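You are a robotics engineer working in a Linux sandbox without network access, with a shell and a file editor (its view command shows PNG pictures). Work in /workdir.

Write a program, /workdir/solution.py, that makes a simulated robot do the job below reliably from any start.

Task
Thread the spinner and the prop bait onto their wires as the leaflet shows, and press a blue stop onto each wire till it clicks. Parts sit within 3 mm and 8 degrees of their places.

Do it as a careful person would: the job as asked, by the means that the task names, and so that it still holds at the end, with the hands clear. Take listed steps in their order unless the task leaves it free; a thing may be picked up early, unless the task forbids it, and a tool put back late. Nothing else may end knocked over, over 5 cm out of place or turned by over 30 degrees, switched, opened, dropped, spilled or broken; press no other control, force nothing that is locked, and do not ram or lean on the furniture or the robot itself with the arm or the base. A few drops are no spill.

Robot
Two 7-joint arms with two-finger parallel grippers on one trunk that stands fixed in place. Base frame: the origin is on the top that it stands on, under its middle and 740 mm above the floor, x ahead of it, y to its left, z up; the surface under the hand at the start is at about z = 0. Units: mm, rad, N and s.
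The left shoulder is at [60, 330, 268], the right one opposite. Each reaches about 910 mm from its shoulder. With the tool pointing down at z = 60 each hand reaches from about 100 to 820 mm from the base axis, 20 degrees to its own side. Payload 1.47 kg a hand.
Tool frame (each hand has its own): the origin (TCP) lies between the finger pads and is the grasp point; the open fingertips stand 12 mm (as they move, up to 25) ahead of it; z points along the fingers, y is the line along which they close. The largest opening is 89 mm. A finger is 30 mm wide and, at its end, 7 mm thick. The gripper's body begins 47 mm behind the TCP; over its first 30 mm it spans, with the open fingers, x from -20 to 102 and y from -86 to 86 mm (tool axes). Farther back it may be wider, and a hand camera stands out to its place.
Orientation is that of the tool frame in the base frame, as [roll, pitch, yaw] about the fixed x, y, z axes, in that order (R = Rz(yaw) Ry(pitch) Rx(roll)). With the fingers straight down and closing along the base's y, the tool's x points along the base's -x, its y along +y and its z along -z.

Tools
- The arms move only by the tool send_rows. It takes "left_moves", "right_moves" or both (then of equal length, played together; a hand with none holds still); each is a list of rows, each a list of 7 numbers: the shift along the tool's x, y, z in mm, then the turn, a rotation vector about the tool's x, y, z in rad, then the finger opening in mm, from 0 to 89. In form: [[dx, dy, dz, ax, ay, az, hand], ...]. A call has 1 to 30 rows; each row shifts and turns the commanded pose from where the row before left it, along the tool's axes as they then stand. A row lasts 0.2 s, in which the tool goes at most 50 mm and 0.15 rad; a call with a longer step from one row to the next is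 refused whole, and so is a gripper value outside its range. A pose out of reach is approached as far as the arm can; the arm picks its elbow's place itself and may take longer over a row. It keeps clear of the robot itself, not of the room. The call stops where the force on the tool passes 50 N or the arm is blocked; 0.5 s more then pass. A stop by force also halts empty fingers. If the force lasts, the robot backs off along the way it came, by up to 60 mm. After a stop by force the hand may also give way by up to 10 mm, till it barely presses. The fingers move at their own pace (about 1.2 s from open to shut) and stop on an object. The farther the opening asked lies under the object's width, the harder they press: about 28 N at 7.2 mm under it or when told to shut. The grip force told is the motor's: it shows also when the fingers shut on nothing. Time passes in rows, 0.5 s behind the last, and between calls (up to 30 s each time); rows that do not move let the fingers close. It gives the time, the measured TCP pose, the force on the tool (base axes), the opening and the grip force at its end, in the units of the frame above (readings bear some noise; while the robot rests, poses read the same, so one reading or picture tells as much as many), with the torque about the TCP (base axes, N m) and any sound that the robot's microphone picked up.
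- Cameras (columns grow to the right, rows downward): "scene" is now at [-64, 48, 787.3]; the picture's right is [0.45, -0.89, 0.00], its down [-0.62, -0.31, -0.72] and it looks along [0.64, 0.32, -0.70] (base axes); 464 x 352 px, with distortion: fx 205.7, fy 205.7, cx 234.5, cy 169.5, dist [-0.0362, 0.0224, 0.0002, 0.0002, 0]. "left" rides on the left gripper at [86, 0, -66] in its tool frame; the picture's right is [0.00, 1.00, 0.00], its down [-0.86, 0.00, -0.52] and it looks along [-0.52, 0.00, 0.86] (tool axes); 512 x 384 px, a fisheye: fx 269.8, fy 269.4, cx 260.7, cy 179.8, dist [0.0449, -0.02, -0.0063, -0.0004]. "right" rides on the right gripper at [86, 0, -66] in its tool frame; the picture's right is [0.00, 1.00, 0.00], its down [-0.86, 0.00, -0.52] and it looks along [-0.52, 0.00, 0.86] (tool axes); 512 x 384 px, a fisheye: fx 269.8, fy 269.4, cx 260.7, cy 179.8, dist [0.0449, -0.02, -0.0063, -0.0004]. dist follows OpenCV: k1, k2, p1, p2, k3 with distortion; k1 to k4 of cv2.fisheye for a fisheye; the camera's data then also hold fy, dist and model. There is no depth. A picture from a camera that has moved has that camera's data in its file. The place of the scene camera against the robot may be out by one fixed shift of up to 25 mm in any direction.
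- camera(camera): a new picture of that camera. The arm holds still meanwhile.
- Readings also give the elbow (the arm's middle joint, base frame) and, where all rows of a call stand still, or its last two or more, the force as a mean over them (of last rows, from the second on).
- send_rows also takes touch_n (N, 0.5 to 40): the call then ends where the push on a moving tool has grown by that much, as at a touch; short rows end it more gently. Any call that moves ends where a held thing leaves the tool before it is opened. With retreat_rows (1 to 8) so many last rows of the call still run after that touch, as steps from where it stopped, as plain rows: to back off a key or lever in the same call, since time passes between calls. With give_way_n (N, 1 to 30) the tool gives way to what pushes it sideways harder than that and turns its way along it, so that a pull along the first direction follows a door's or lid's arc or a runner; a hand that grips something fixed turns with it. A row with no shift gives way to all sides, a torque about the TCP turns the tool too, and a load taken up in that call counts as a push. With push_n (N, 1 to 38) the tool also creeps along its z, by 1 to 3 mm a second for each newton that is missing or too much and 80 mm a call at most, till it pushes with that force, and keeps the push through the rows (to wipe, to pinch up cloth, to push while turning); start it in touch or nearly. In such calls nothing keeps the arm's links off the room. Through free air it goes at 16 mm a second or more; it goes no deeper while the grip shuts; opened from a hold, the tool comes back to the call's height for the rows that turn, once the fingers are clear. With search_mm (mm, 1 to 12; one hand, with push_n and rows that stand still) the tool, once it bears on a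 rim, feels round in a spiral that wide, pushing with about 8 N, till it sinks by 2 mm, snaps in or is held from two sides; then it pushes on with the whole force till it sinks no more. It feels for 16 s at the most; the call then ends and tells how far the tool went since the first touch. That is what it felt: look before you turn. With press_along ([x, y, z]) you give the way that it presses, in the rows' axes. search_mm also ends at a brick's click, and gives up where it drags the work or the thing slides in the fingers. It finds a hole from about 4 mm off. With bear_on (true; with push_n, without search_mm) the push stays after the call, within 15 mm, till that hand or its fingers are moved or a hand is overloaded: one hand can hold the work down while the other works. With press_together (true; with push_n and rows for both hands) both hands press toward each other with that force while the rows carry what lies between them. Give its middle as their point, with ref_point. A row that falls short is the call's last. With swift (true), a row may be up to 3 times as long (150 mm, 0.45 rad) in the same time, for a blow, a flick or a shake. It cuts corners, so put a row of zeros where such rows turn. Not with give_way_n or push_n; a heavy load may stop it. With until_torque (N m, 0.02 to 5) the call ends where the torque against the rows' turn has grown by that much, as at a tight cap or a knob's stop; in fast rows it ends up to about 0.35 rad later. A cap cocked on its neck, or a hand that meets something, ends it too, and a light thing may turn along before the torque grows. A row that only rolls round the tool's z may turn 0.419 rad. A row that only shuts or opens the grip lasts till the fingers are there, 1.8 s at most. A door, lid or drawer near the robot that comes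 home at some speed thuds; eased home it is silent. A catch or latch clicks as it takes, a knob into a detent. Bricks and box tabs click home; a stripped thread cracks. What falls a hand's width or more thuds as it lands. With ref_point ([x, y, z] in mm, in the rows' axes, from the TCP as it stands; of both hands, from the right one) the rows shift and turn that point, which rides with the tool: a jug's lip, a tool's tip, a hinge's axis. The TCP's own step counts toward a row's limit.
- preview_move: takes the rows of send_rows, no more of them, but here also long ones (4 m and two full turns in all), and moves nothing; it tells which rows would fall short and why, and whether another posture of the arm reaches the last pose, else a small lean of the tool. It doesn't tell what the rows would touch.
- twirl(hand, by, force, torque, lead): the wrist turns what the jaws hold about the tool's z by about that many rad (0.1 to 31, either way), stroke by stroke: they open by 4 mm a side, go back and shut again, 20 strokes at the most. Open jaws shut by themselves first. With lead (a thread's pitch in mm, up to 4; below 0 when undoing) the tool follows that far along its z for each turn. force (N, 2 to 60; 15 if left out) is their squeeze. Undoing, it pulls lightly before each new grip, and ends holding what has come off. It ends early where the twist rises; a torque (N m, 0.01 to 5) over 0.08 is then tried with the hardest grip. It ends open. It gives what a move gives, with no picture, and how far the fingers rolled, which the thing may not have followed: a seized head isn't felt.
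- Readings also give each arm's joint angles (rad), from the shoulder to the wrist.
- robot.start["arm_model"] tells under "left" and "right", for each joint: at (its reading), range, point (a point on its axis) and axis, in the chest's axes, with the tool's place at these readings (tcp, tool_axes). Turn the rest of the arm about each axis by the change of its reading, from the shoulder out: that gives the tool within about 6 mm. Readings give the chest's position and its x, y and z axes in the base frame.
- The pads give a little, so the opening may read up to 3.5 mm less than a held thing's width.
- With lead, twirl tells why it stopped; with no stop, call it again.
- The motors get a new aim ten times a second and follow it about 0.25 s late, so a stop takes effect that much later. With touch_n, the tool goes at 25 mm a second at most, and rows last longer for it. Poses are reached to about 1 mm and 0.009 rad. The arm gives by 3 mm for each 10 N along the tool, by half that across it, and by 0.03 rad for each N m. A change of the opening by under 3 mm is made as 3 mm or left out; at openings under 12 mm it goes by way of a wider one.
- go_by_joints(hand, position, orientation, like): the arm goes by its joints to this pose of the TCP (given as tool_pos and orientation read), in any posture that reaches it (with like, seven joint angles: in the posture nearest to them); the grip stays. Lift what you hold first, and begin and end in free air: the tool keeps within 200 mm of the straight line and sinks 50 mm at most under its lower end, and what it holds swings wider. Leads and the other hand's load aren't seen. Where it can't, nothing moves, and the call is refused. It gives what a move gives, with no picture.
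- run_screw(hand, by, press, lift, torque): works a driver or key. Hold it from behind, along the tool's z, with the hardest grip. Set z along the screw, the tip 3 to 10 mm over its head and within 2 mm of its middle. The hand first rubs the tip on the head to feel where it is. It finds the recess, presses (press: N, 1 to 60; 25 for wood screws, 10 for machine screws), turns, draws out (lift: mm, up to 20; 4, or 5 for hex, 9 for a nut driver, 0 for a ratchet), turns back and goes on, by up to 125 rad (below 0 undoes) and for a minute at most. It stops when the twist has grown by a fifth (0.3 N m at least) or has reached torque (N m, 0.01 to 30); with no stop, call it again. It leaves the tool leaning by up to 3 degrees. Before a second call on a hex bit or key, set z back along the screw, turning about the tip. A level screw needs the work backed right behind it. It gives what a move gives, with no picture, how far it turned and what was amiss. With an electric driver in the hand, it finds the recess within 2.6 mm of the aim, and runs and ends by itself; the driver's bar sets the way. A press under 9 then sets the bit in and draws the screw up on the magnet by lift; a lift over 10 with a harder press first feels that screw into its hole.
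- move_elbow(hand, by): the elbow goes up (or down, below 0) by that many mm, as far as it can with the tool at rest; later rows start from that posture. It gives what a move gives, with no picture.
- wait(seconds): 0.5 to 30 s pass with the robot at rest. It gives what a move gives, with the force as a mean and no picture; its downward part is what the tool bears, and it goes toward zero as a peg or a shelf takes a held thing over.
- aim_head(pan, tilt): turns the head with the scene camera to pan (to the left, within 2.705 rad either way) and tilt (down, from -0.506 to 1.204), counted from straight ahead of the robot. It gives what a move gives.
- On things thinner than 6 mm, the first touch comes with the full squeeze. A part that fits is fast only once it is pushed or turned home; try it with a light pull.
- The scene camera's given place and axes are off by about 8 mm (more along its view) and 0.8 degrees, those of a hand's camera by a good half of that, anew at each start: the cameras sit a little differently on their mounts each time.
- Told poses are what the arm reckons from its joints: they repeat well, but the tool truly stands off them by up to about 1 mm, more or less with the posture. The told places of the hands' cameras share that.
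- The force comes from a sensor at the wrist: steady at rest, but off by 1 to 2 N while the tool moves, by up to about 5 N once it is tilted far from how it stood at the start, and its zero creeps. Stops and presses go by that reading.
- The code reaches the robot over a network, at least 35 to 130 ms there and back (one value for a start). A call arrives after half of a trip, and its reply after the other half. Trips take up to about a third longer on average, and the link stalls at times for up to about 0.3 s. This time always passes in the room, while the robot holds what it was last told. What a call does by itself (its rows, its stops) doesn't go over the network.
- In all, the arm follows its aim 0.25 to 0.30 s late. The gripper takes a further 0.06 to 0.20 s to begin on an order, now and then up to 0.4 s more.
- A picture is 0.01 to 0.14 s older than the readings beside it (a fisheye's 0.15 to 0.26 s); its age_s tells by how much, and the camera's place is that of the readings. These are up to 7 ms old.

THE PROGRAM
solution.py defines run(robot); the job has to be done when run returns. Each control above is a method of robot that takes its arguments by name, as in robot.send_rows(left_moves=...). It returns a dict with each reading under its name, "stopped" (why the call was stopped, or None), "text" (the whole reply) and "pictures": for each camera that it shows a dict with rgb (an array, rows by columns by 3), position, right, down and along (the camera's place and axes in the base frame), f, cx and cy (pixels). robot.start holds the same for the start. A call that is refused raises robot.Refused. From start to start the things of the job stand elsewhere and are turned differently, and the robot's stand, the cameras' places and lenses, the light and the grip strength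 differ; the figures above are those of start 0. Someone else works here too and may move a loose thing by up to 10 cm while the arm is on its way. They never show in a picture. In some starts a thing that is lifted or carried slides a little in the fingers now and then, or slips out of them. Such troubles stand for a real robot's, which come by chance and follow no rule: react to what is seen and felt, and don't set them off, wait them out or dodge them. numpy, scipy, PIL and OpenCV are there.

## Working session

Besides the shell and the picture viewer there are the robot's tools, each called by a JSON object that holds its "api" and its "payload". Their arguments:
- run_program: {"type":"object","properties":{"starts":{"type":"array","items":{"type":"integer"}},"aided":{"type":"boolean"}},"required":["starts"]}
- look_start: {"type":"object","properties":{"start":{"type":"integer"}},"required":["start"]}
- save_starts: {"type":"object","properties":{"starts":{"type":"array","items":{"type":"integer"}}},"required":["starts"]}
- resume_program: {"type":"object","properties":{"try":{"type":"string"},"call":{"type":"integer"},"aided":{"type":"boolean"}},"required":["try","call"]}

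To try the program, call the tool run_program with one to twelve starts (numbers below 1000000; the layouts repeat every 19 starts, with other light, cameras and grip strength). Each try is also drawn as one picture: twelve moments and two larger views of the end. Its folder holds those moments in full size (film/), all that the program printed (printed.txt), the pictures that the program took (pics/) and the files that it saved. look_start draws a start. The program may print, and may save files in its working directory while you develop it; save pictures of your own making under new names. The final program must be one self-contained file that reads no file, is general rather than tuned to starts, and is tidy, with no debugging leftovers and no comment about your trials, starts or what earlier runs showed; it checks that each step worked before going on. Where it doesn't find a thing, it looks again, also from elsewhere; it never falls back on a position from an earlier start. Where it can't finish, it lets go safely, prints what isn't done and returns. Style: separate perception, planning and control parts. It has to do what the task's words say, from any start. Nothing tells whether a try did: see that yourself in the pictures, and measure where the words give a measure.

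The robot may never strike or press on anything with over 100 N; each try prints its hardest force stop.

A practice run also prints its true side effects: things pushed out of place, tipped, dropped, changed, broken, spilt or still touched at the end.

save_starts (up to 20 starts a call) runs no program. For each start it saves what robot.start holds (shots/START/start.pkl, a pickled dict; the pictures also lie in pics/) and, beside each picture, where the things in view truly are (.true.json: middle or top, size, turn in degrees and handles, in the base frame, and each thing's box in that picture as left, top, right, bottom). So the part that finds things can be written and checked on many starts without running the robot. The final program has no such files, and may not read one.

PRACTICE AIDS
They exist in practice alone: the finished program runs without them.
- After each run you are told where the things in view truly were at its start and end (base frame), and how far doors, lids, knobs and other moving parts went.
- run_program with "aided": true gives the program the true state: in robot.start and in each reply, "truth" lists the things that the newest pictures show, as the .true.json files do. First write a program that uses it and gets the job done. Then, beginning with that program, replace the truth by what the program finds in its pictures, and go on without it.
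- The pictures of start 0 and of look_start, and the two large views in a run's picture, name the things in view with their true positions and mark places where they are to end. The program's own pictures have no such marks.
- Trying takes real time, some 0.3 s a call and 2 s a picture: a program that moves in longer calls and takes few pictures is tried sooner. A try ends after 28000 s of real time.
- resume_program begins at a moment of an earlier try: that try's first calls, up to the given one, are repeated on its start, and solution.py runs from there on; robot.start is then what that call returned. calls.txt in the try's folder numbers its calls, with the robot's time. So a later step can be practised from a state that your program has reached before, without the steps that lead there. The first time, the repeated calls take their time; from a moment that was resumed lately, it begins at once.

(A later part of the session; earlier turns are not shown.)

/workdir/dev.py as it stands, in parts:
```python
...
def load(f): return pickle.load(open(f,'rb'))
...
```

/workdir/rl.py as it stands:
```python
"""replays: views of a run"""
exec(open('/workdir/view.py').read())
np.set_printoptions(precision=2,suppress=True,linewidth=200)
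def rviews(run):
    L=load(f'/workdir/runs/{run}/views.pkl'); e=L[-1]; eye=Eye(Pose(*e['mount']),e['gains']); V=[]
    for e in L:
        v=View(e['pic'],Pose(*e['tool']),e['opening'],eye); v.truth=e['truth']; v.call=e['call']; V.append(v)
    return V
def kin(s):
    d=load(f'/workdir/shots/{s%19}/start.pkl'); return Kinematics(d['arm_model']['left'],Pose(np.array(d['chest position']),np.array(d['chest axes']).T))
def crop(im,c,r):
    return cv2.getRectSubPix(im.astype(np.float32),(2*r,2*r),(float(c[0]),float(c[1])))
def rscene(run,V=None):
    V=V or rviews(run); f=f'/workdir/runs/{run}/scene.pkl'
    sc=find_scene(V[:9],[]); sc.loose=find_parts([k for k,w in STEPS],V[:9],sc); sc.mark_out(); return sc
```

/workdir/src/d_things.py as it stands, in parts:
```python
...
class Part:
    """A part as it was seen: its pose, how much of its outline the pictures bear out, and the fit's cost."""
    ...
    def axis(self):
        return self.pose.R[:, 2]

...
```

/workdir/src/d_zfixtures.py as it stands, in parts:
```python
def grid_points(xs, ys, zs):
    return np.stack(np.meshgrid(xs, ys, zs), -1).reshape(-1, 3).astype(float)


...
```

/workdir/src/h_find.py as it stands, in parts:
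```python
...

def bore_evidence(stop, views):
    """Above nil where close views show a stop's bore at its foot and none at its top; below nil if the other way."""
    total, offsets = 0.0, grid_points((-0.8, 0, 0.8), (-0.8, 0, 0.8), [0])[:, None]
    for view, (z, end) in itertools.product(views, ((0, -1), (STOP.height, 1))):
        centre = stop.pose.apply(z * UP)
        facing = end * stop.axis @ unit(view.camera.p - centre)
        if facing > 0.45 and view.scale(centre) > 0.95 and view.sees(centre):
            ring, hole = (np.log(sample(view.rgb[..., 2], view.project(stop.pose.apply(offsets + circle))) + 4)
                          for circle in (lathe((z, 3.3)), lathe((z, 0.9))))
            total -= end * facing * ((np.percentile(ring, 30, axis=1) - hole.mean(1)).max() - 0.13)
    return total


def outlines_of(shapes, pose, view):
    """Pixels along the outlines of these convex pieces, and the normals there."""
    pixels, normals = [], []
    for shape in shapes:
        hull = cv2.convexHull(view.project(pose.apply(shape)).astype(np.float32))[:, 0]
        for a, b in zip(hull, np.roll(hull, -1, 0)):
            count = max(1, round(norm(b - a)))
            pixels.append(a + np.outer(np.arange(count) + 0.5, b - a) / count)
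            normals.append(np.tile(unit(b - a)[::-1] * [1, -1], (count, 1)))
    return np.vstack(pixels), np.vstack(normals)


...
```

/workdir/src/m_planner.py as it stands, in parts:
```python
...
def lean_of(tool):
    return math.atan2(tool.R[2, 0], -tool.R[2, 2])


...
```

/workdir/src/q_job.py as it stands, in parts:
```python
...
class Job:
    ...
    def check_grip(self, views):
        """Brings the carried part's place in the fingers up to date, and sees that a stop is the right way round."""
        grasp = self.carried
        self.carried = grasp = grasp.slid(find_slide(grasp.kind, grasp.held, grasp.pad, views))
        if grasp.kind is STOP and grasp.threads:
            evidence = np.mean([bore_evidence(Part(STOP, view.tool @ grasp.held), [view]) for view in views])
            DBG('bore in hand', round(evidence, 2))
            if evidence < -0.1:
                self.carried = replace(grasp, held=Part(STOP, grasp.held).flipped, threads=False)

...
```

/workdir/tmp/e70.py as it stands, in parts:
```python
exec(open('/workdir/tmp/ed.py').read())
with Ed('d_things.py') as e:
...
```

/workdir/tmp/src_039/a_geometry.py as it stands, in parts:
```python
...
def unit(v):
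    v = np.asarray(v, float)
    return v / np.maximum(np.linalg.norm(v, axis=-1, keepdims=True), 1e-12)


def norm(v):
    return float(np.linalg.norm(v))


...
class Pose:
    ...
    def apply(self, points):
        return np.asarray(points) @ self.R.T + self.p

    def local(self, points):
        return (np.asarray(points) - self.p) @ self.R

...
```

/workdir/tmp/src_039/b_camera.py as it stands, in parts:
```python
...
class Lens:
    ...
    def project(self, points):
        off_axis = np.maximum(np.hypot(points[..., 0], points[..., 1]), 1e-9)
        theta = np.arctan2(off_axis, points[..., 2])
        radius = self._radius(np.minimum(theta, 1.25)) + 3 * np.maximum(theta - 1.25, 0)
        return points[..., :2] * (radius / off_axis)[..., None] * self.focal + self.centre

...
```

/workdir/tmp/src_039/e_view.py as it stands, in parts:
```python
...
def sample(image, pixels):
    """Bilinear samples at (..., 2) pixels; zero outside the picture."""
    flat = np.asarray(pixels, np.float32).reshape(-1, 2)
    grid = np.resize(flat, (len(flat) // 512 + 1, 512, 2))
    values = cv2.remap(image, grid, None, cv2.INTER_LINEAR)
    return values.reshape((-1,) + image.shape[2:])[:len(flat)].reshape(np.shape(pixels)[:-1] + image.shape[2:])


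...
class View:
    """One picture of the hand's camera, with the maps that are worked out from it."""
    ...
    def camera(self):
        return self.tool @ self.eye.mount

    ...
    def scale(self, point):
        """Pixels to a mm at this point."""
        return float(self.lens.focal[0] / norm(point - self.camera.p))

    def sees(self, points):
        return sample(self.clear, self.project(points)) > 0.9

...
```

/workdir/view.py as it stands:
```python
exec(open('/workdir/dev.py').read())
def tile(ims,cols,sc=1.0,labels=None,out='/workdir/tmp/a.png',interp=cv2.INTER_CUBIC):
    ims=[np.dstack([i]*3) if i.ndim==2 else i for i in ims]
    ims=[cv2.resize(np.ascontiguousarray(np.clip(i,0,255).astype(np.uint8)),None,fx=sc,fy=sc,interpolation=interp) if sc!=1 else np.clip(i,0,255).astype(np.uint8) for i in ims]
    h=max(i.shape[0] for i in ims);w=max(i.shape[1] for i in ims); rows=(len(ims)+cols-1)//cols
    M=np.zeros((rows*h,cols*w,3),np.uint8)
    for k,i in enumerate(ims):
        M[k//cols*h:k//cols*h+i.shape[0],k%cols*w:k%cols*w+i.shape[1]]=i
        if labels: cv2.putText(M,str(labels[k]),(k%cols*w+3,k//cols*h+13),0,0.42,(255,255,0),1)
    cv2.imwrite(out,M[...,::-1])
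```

View /workdir/tmp/a.png

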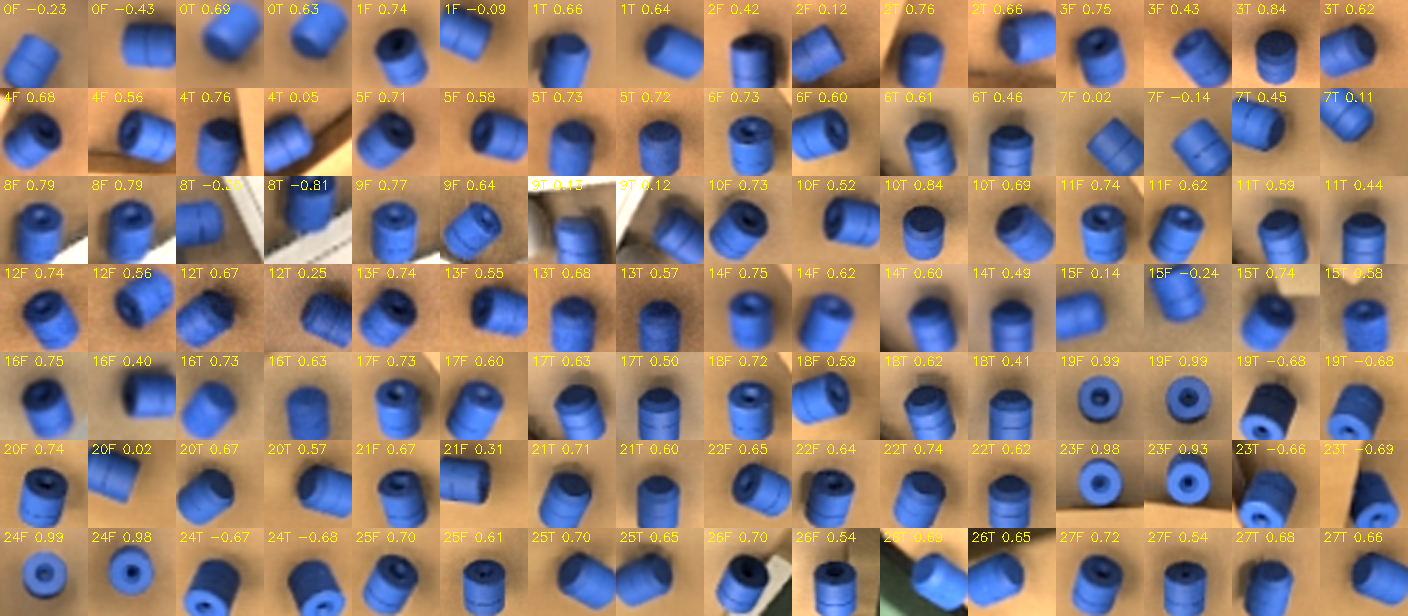

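```bash
cd /workdir; cat > tmp/t86.py <<'E'
exec(open('/workdir/rl.py').read())
D=load('tmp/stopfits.pkl')
def mk(e): return View(e['pic'],Pose(*e['tool']),e['opening'],Eye(Pose(*e['mount']),e['gains']))
def rough(view,stop,z,R=2.6,off=0.8):
    face=grid_points(np.arange(-3,3.1,0.5),np.arange(-3,3.1,0.5),[z]); face=face[np.hypot(face[:,0],face[:,1])<R]
    offsets=grid_points((-off,0,off),(-off,0,off),[0])[:,None]
    light=np.log(sample(view.rgb[...,2],view.project(stop.pose.apply(offsets+face)))+4)
    A=np.column_stack([face[:,:2],np.ones(len(face))])
    res=light.T-A@np.linalg.lstsq(A,light.T,rcond=None)[0]
    return res.std(0)
rows=[]
for n,(run,es,pose) in enumerate(D):
    vs=[mk(e) for e in es]; stop=Part(STOP,Pose(*pose))
    if n==15: stop=Part(STOP,stop.flipped)
    for z,end in ((0,-1),(14,1)):
        c=stop.pose.apply(z*UP); o=[]
        for v in vs:
            f=end*stop.axis@unit(v.camera.p-c)
            if f>0.45 and v.scale(c)>0.95 and v.sees(c):
                r=rough(v,stop,z); o.append(f"{f:.2f}/{v.scale(c):.1f}:{r.min():.3f},{np.median(r):.3f}"); rows.append((end,f,r.min(),np.median(r)))
        print(n,'F' if end<0 else 'T',' '.join(o))
rows=np.array(rows)
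for end in (-1,1):
    m=rows[:,0]==end; print(end,m.sum(),np.percentile(rows[m,2],[0,5,25,50,75,95,100])*100,np.percentile(rows[m,3],[0,5,25,50,75,95,100])*100)
E
python tmp/t86.py
```

```text
0 F 
0 T 0.69/1.0:0.026,0.030 0.63/1.2:0.028,0.036 0.63/1.2:0.028,0.036 0.54/1.6:0.011,0.017 0.61/1.8:0.018,0.026
1 F 0.74/1.4:0.087,0.176
1 T 0.66/1.4:0.021,0.029 0.64/1.4:0.044,0.059 0.62/1.8:0.018,0.026
2 F 
2 T 0.76/1.5:0.024,0.025 0.66/1.5:0.017,0.034
3 F 0.75/1.5:0.103,0.149
3 T 0.58/1.5:0.016,0.034 0.62/1.5:0.025,0.041 0.48/3.0:0.023,0.035 0.84/2.3:0.022,0.027
4 F 0.68/1.5:0.102,0.144 0.56/1.5:0.053,0.090
4 T 0.76/1.5:0.039,0.086
5 F 0.71/1.5:0.100,0.137 0.58/1.5:0.075,0.095
5 T 0.73/1.5:0.020,0.029 0.72/2.2:0.019,0.027
6 F 0.60/1.5:0.082,0.089 0.73/1.5:0.113,0.156
6 T 0.61/1.5:0.019,0.024 0.46/1.8:0.028,0.034
7 F 
7 T 
8 F 0.79/1.1:0.079,0.103 0.79/1.1:0.092,0.125 0.79/1.1:0.120,0.143 0.79/1.1:0.097,0.128 0.79/1.1:0.085,0.113 0.79/1.1:0.123,0.131 0.79/1.1:0.114,0.125
8 T 
9 F 0.77/1.4:0.082,0.108 0.64/1.5:0.070,0.094 0.48/1.7:0.059,0.083
9 T 
10 F 0.49/1.4:0.110,0.158 0.73/1.4:0.122,0.181 0.52/1.4:0.085,0.119
10 T 0.69/1.4:0.031,0.043 0.52/2.8:0.016,0.031 0.84/2.2:0.023,0.031
11 F 0.62/1.5:0.120,0.135 0.74/1.5:0.123,0.164
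11 T 0.59/1.5:0.017,0.021
12 F 0.56/1.4:0.072,0.085 0.49/1.5:0.052,0.077 0.74/1.5:0.083,0.102
12 T 0.67/1.5:0.049,0.061
13 F 0.52/1.5:0.107,0.142 0.74/1.5:0.128,0.179 0.55/1.5:0.063,0.094
13 T 0.68/1.5:0.024,0.032 0.57/1.9:0.029,0.034
14 F 0.62/1.4:0.056,0.067 0.75/1.5:0.089,0.138
14 T 0.60/1.5:0.021,0.053 0.49/1.7:0.012,0.022
15 F 0.74/1.4:0.069,0.085 0.49/1.6:0.039,0.047 0.58/1.8:0.074,0.090
15 T 
16 F 0.75/1.4:0.088,0.119
16 T 0.73/1.4:0.016,0.026 0.63/1.7:0.014,0.017
17 F 0.60/1.5:0.081,0.091 0.73/1.6:0.158,0.206
17 T 0.63/1.6:0.021,0.040 0.50/1.9:0.013,0.021
18 F 0.59/1.5:0.090,0.125 0.72/1.5:0.149,0.170
18 T 0.62/1.5:0.017,0.023
19 F 0.99/1.8:0.147,0.202 0.98/1.5:0.179,0.207 0.64/1.5:0.101,0.145 0.65/1.5:0.087,0.112 0.64/1.5:0.063,0.088 0.64/1.5:0.069,0.100 0.91/1.5:0.103,0.154 0.99/1.8:0.141,0.174
19 T 
20 F 0.74/1.5:0.148,0.197
20 T 0.67/1.5:0.019,0.029 0.57/1.4:0.020,0.038
21 F 0.67/1.5:0.126,0.151
21 T 0.71/1.5:0.019,0.025 0.60/1.8:0.020,0.030
22 F 0.64/1.5:0.117,0.170 0.65/1.5:0.084,0.099
22 T 0.62/1.8:0.020,0.031 0.74/1.5:0.024,0.046 0.61/1.8:0.035,0.037
23 F 0.66/1.5:0.101,0.153 0.68/1.5:0.088,0.119 0.65/1.5:0.062,0.081 0.61/1.5:0.066,0.095 0.98/1.8:0.142,0.198 0.83/1.8:0.144,0.185 0.93/2.0:0.194,0.232 0.72/1.8:0.103,0.139
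23 T 
24 F 0.98/1.5:0.210,0.239 0.64/1.5:0.087,0.125 0.64/1.5:0.063,0.088 0.65/1.5:0.075,0.112 0.63/1.5:0.075,0.109 0.91/1.5:0.131,0.174 0.99/1.8:0.101,0.126
24 T 
25 F 0.70/1.5:0.111,0.136 0.61/1.9:0.083,0.093
25 T 0.65/1.5:0.014,0.040 0.70/1.4:0.022,0.046
26 F 0.70/1.5:0.178,0.233 0.54/1.8:0.102,0.136
26 T 0.65/1.5:0.018,0.034 0.69/1.5:0.016,0.044
27 F 0.72/1.5:0.125,0.169 0.54/1.8:0.076,0.098
27 T 0.68/1.5:0.023,0.032 0.66/1.5:0.025,0.061 0.61/1.8:0.026,0.031
-1 72 [ 3.93  5.75  7.54  9.45 12.03 16.69 21.  ] [ 4.74  8.22  9.72 12.67 15.98 20.62 23.88]
1 47 [1.1  1.33 1.76 2.05 2.51 3.77 4.88] [1.66 2.08 2.65 3.16 3.92 6.   8.61]
```

```bash
cd /workdir; cat > tmp/t87.py <<'E'
exec(open('/workdir/rl.py').read())
import glob
def rough(view,stop,z,R=2.6,off=0.8):
    face=grid_points(np.arange(-3,3.1,0.5),np.arange(-3,3.1,0.5),[z]); face=face[np.hypot(face[:,0],face[:,1])<R]
    offsets=grid_points((-off,0,off),(-off,0,off),[0])[:,None]
    light=np.log(sample(view.rgb[...,2],view.project(stop.pose.apply(offsets+face)))+4)
    A=np.column_stack([face[:,:2],np.ones(len(face))])
    res=light.T-A@np.linalg.lstsq(A,light.T,rcond=None)[0]
    return res.std(0)
rows=[];ims=[];L=[]
for run in sorted(glob.glob('runs/03[019]*')):
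    run=run[5:]; V=rviews(run)
    for i,v in enumerate(V):
        if i<12: continue
        for t in v.truth or []:
            if t['name']=='wire stop' and t.get('tilt',0)<6:
                c=np.array(t['centre'],float); stop=Part(STOP,Pose(c-7*UP,np.eye(3))); top=c+7*UP
                f=unit(v.camera.p-top)[2]
                if f>0.45 and v.scale(top)>0.95 and v.sees(top):
                    hand=norm(v.tool.p-c)<25 and v.opening<13
                    if not hand and c[2]>40: continue
                    r=rough(v,stop,14); rows.append((hand,f,v.scale(top),r.min()))
                    if r.min()>0.045 and (hand or v.scale(top)>1.3):
                        im=cv2.resize(crop(v.raw,v.project(top),int(12*v.scale(top))),(88,88),interpolation=cv2.INTER_CUBIC); ims.append(im); L.append(f"{run[-2:]}:{i} {r.min():.2f}")
rows=np.array(rows)
for h in (0,1):
    m=rows[:,0]==h; print(h,m.sum(),np.percentile(rows[m,3],[0,5,25,50,75,95,99,100])*100)
print(len(ims)); tile(ims[:96],16,1,L)
E
python tmp/t87.py
```

```text
0 1269 [ 0.13  0.37  0.68  1.29  1.84  2.77  8.85 65.84]
1 156 [0.49 0.97 1.87 2.62 3.78 5.36 6.34 6.71]
23
```

View /workdir/tmp/a.png

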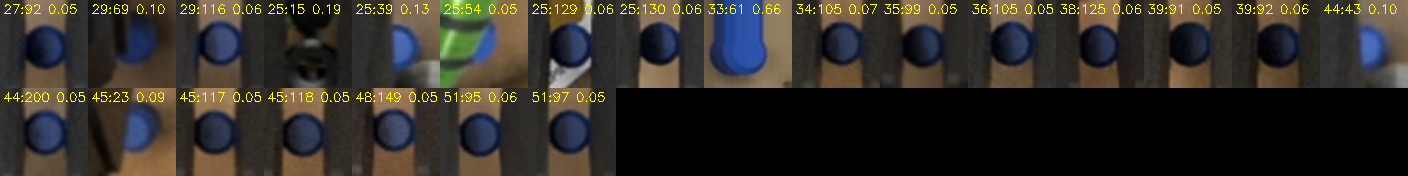

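```bash
cd /workdir; cat > tmp/t88.py <<'E'
exec(open('/workdir/rl.py').read())
import glob
def rough(view,stop,z,R=2.6,off=0.8,k=4):
    face=grid_points(np.arange(-3,3.1,0.5),np.arange(-3,3.1,0.5),[z]); face=face[np.hypot(face[:,0],face[:,1])<R]
    offsets=grid_points((-off,0,off),(-off,0,off),[0])[:,None]
    light=np.log(sample(view.rgb[...,2],view.project(stop.pose.apply(offsets+face)))+k)
    A=np.column_stack([face[:,:2],np.ones(len(face))])
    res=light.T-A@np.linalg.lstsq(A,light.T,rcond=None)[0]
    return res.std(0).min()
ims=[];L=[];T=[]
for run in sorted(glob.glob('runs/02[123]*')+glob.glob('runs/03[019]*')):
    run=run[5:]; V=rviews(run)
    for i,v in enumerate(V):
        for t in v.truth or []:
            if t['name']=='wire stop':
                c=np.array(t['centre'],float); stop=Part(STOP,Pose(c-7*UP,np.eye(3))); top=c+7*UP
                f=unit(v.camera.p-top)[2]
                if norm(v.tool.p-c)<25 and v.opening<13 and f>0.45:
                    r=[rough(v,stop,14,k=k) for k in (4,20,40)]
                    if t.get('tilt',0)>170:
                        print(run,i,t['tilt'],round(f,2),np.array(r)*100)
                        im=cv2.resize(crop(v.raw,v.project(top),int(12*v.scale(top))),(88,88),interpolation=cv2.INTER_CUBIC); ims.append(im); L.append(f"{run[-2:]}:{i} {r[0]:.2f}")
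                    elif t.get('tilt',0)<10: T.append(r)
print(len(T),np.percentile(T,[50,90,95,99,100],axis=0).T*100)
tile(ims[:96],16,1,L)
E
python tmp/t88.py
```

```text
021_start12 164 180 0.98 [10.26  7.58  5.75]
021_start12 280 180 0.98 [15.74 12.01  9.3 ]
021_start12 290 174 0.82 [13.22 10.28  8.06]
021_start12 291 174 0.82 [16.84 13.08 10.28]
021_start12 295 174 0.82 [15.87 12.37  9.74]
021_start12 296 174 0.81 [13.31 10.31  8.06]
021_start12 300 171 0.81 [17.62 14.26 11.56]
021_start12 301 171 0.81 [14.2  11.37  9.12]
021_start12 319 176 0.73 [11.9   8.92  6.8 ]
021_start12 320 176 0.73 [9.4  7.33 5.77]
021_start12 324 176 0.74 [12.15  9.75  7.88]
021_start12 325 176 0.73 [9.08 7.15 5.68]
021_start12 329 176 0.73 [13.84 10.8   8.52]
021_start12 330 176 0.73 [10.91  8.24  6.33]
021_start12 334 176 0.73 [10.15  8.09  6.5 ]
021_start12 335 176 0.73 [9.69 7.7  6.17]
277 [[ 2.41  4.55  5.62  6.73 10.01]
 [ 1.88  3.64  4.28  5.23  6.78]
 [ 1.44  2.88  3.5   4.32  4.9 ]]
```

View /workdir/tmp/a.png

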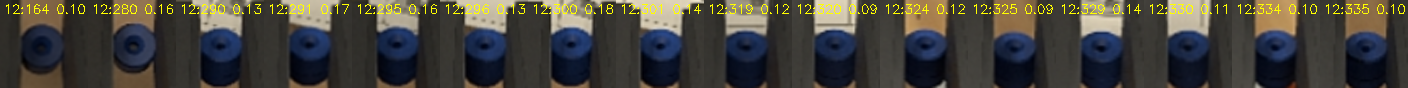

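```bash
cd /workdir; python - <<'E'
exec(open('/workdir/tmp/ed.py').read())
s=open('src/h_find.py').read()
a=s.index('def bore_evidence'); b=s.index('def outlines_of')
s=s[:a]+'''def bore_evidence(stop, views):
    """Above nil where close views show a stop's bore at its foot and a smooth top; below nil if the other way round."""
    face = grid_points(np.arange(-2.5, 2.6, 0.5), np.arange(-2.5, 2.6, 0.5), [0])
    face = face[np.linalg.norm(face, axis=1) < 2.6]
    slopes, offsets = face + UP, grid_points((-0.8, 0, 0.8), (-0.8, 0, 0.8), [0])[:, None]
    total = 0.0
    for view, (z, end) in itertools.product(views, ((0, -1), (STOP.height, 1))):
        centre = stop.pose.apply(z * UP)
        facing = end * stop.axis @ unit(view.camera.p - centre)
        if facing > 0.45 and view.scale(centre) > 0.95 and view.sees(centre):
            light = np.log(sample(view.rgb[..., 2], view.project(stop.pose.apply(offsets + face + z * UP))) + 20).T
            roughness = (light - slopes @ np.linalg.lstsq(slopes, light, rcond=None)[0]).std(0).min()
            total -= end * facing * min(roughness / 0.043 - 1, 1.0)
    return total


'''+s[b:]
open('src/h_find.py','w').write(s)
s=open('src/q_job.py').read()
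s=s.replace("if evidence < -0.1:","if evidence < -0.35:")
open('src/q_job.py','w').write(s)
E
cat > tmp/t89.py <<'E'
exec(open('/workdir/rl.py').read())
D=load('tmp/stopfits.pkl')
def mk(e): return View(e['pic'],Pose(*e['tool']),e['opening'],Eye(Pose(*e['mount']),e['gains']))
for n,(run,es,pose) in enumerate(D):
    vs=[mk(e) for e in es]; stop=Part(STOP,Pose(*pose))
    if n==15: stop=Part(STOP,stop.flipped)
    print(n,round(bore_evidence(stop,vs),2),np.array([bore_evidence(stop,[v]) for v in vs]))
V=rviews('039_start44')
for i in range(211,220):
    v=V[i]; t=[t for t in v.truth if t['name']=='wire stop' and norm(v.tool.p-t['centre'])<25]
    if t:
        c=np.array(t[0]['centre'],float); print(i,t[0].get('tilt'),v.tool.local(c),math.degrees(lean_of(v.tool)))
E
python tmp/t89.py; grep -n "bore" runs/039_start44/dbg.txt
```

```text
0 1.64 [0.3  0.26 0.27 0.   0.   0.42 0.39]
1 1.17 [0.   0.4  0.08 0.   0.28 0.   0.41]
2 0.85 [0.   0.   0.   0.41 0.44 0.   0.  ]
3 2.23 [0.   0.41 0.   0.66 0.   0.35 0.28 0.53]
4 0.69 [ 0.    0.    0.47 -0.02  0.    0.24  0.    0.  ]
5 1.75 [0.   0.   0.57 0.23 0.   0.47 0.   0.48]
6 1.68 [0.   0.4  0.   0.31 0.73 0.   0.   0.24]
7 0.0 [0. 0. 0. 0. 0.]
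8 4.67 [0.44 0.64 0.79 0.71 0.53 0.79 0.79 0.  ]
9 0.78 [0.   0.   0.   0.   0.48 0.   0.22 0.07]
10 2.68 [0.   0.43 0.73 0.32 0.   0.32 0.37 0.51]
11 1.77 [0.   0.41 0.   0.62 0.74 0.   0.   0.  ]
12 0.7 [ 0.21  0.    0.   -0.02  0.37  0.14  0.    0.  ]
13 1.85 [0.   0.37 0.74 0.05 0.   0.39 0.   0.3 ]
14 1.31 [0.   0.37 0.   0.05 0.5  0.   0.   0.39]
15 0.32 [ 0.    0.    0.    0.22  0.    0.   -0.12  0.22]
16 1.43 [0.   0.48 0.   0.   0.49 0.   0.   0.46]
17 1.86 [0.   0.39 0.   0.35 0.73 0.   0.   0.39]
18 1.54 [0.   0.43 0.   0.39 0.72 0.   0.   0.  ]
19 5.48 [0.99 0.98 0.64 0.53 0.2  0.24 0.91 0.99]
20 1.53 [0.   0.   0.43 0.36 0.   0.74]
21 1.51 [0.   0.   0.46 0.   0.   0.67 0.   0.39]
22 2.15 [0.43 0.   0.64 0.41 0.   0.41 0.   0.26]
23 5.05 [0.66 0.56 0.18 0.19 0.98 0.83 0.93 0.72]
24 4.27 [0.98 0.5  0.21 0.33 0.34 0.91 0.99]
25 1.85 [0.   0.   0.47 0.41 0.   0.7  0.   0.28]
26 1.95 [0.   0.   0.43 0.48 0.   0.7  0.   0.34]
27 1.91 [0.39 0.35 0.   0.72 0.   0.15 0.   0.31]
212 90 [-4.02  1.3  20.15] 0.6875494748922396
213 139 [-3.66 -0.45 20.35] 49.50399599760109
214 139 [-3.94 -1.06 20.45] 49.38914465655632
215 140 [-3.73 -1.04 20.38] 49.388997848062814
216 140 [-3.   -1.06 20.31] 49.38896428922619
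217 132 [-3.11 -0.64 15.22] 49.21711054214508
218 133 [-4.12 -0.73 14.42] 49.50373610126316
655:[1124] bore 0.32
662:[1133] bore in hand 0.27
668:[1137] bore in hand 0.34
707:[1211] bore -0.09
714:[1224] bore -0.16
721:[1231] bore in hand -0.0
727:[1243] bore in hand 0.19
738:[1255] bore in hand 0.22
759:[1288] bore in hand 0.12
807:[1403] bore 0.26
814:[1411] bore 0.35
821:[1419] bore in hand 0.1
827:[1423] bore in hand 0.25
```

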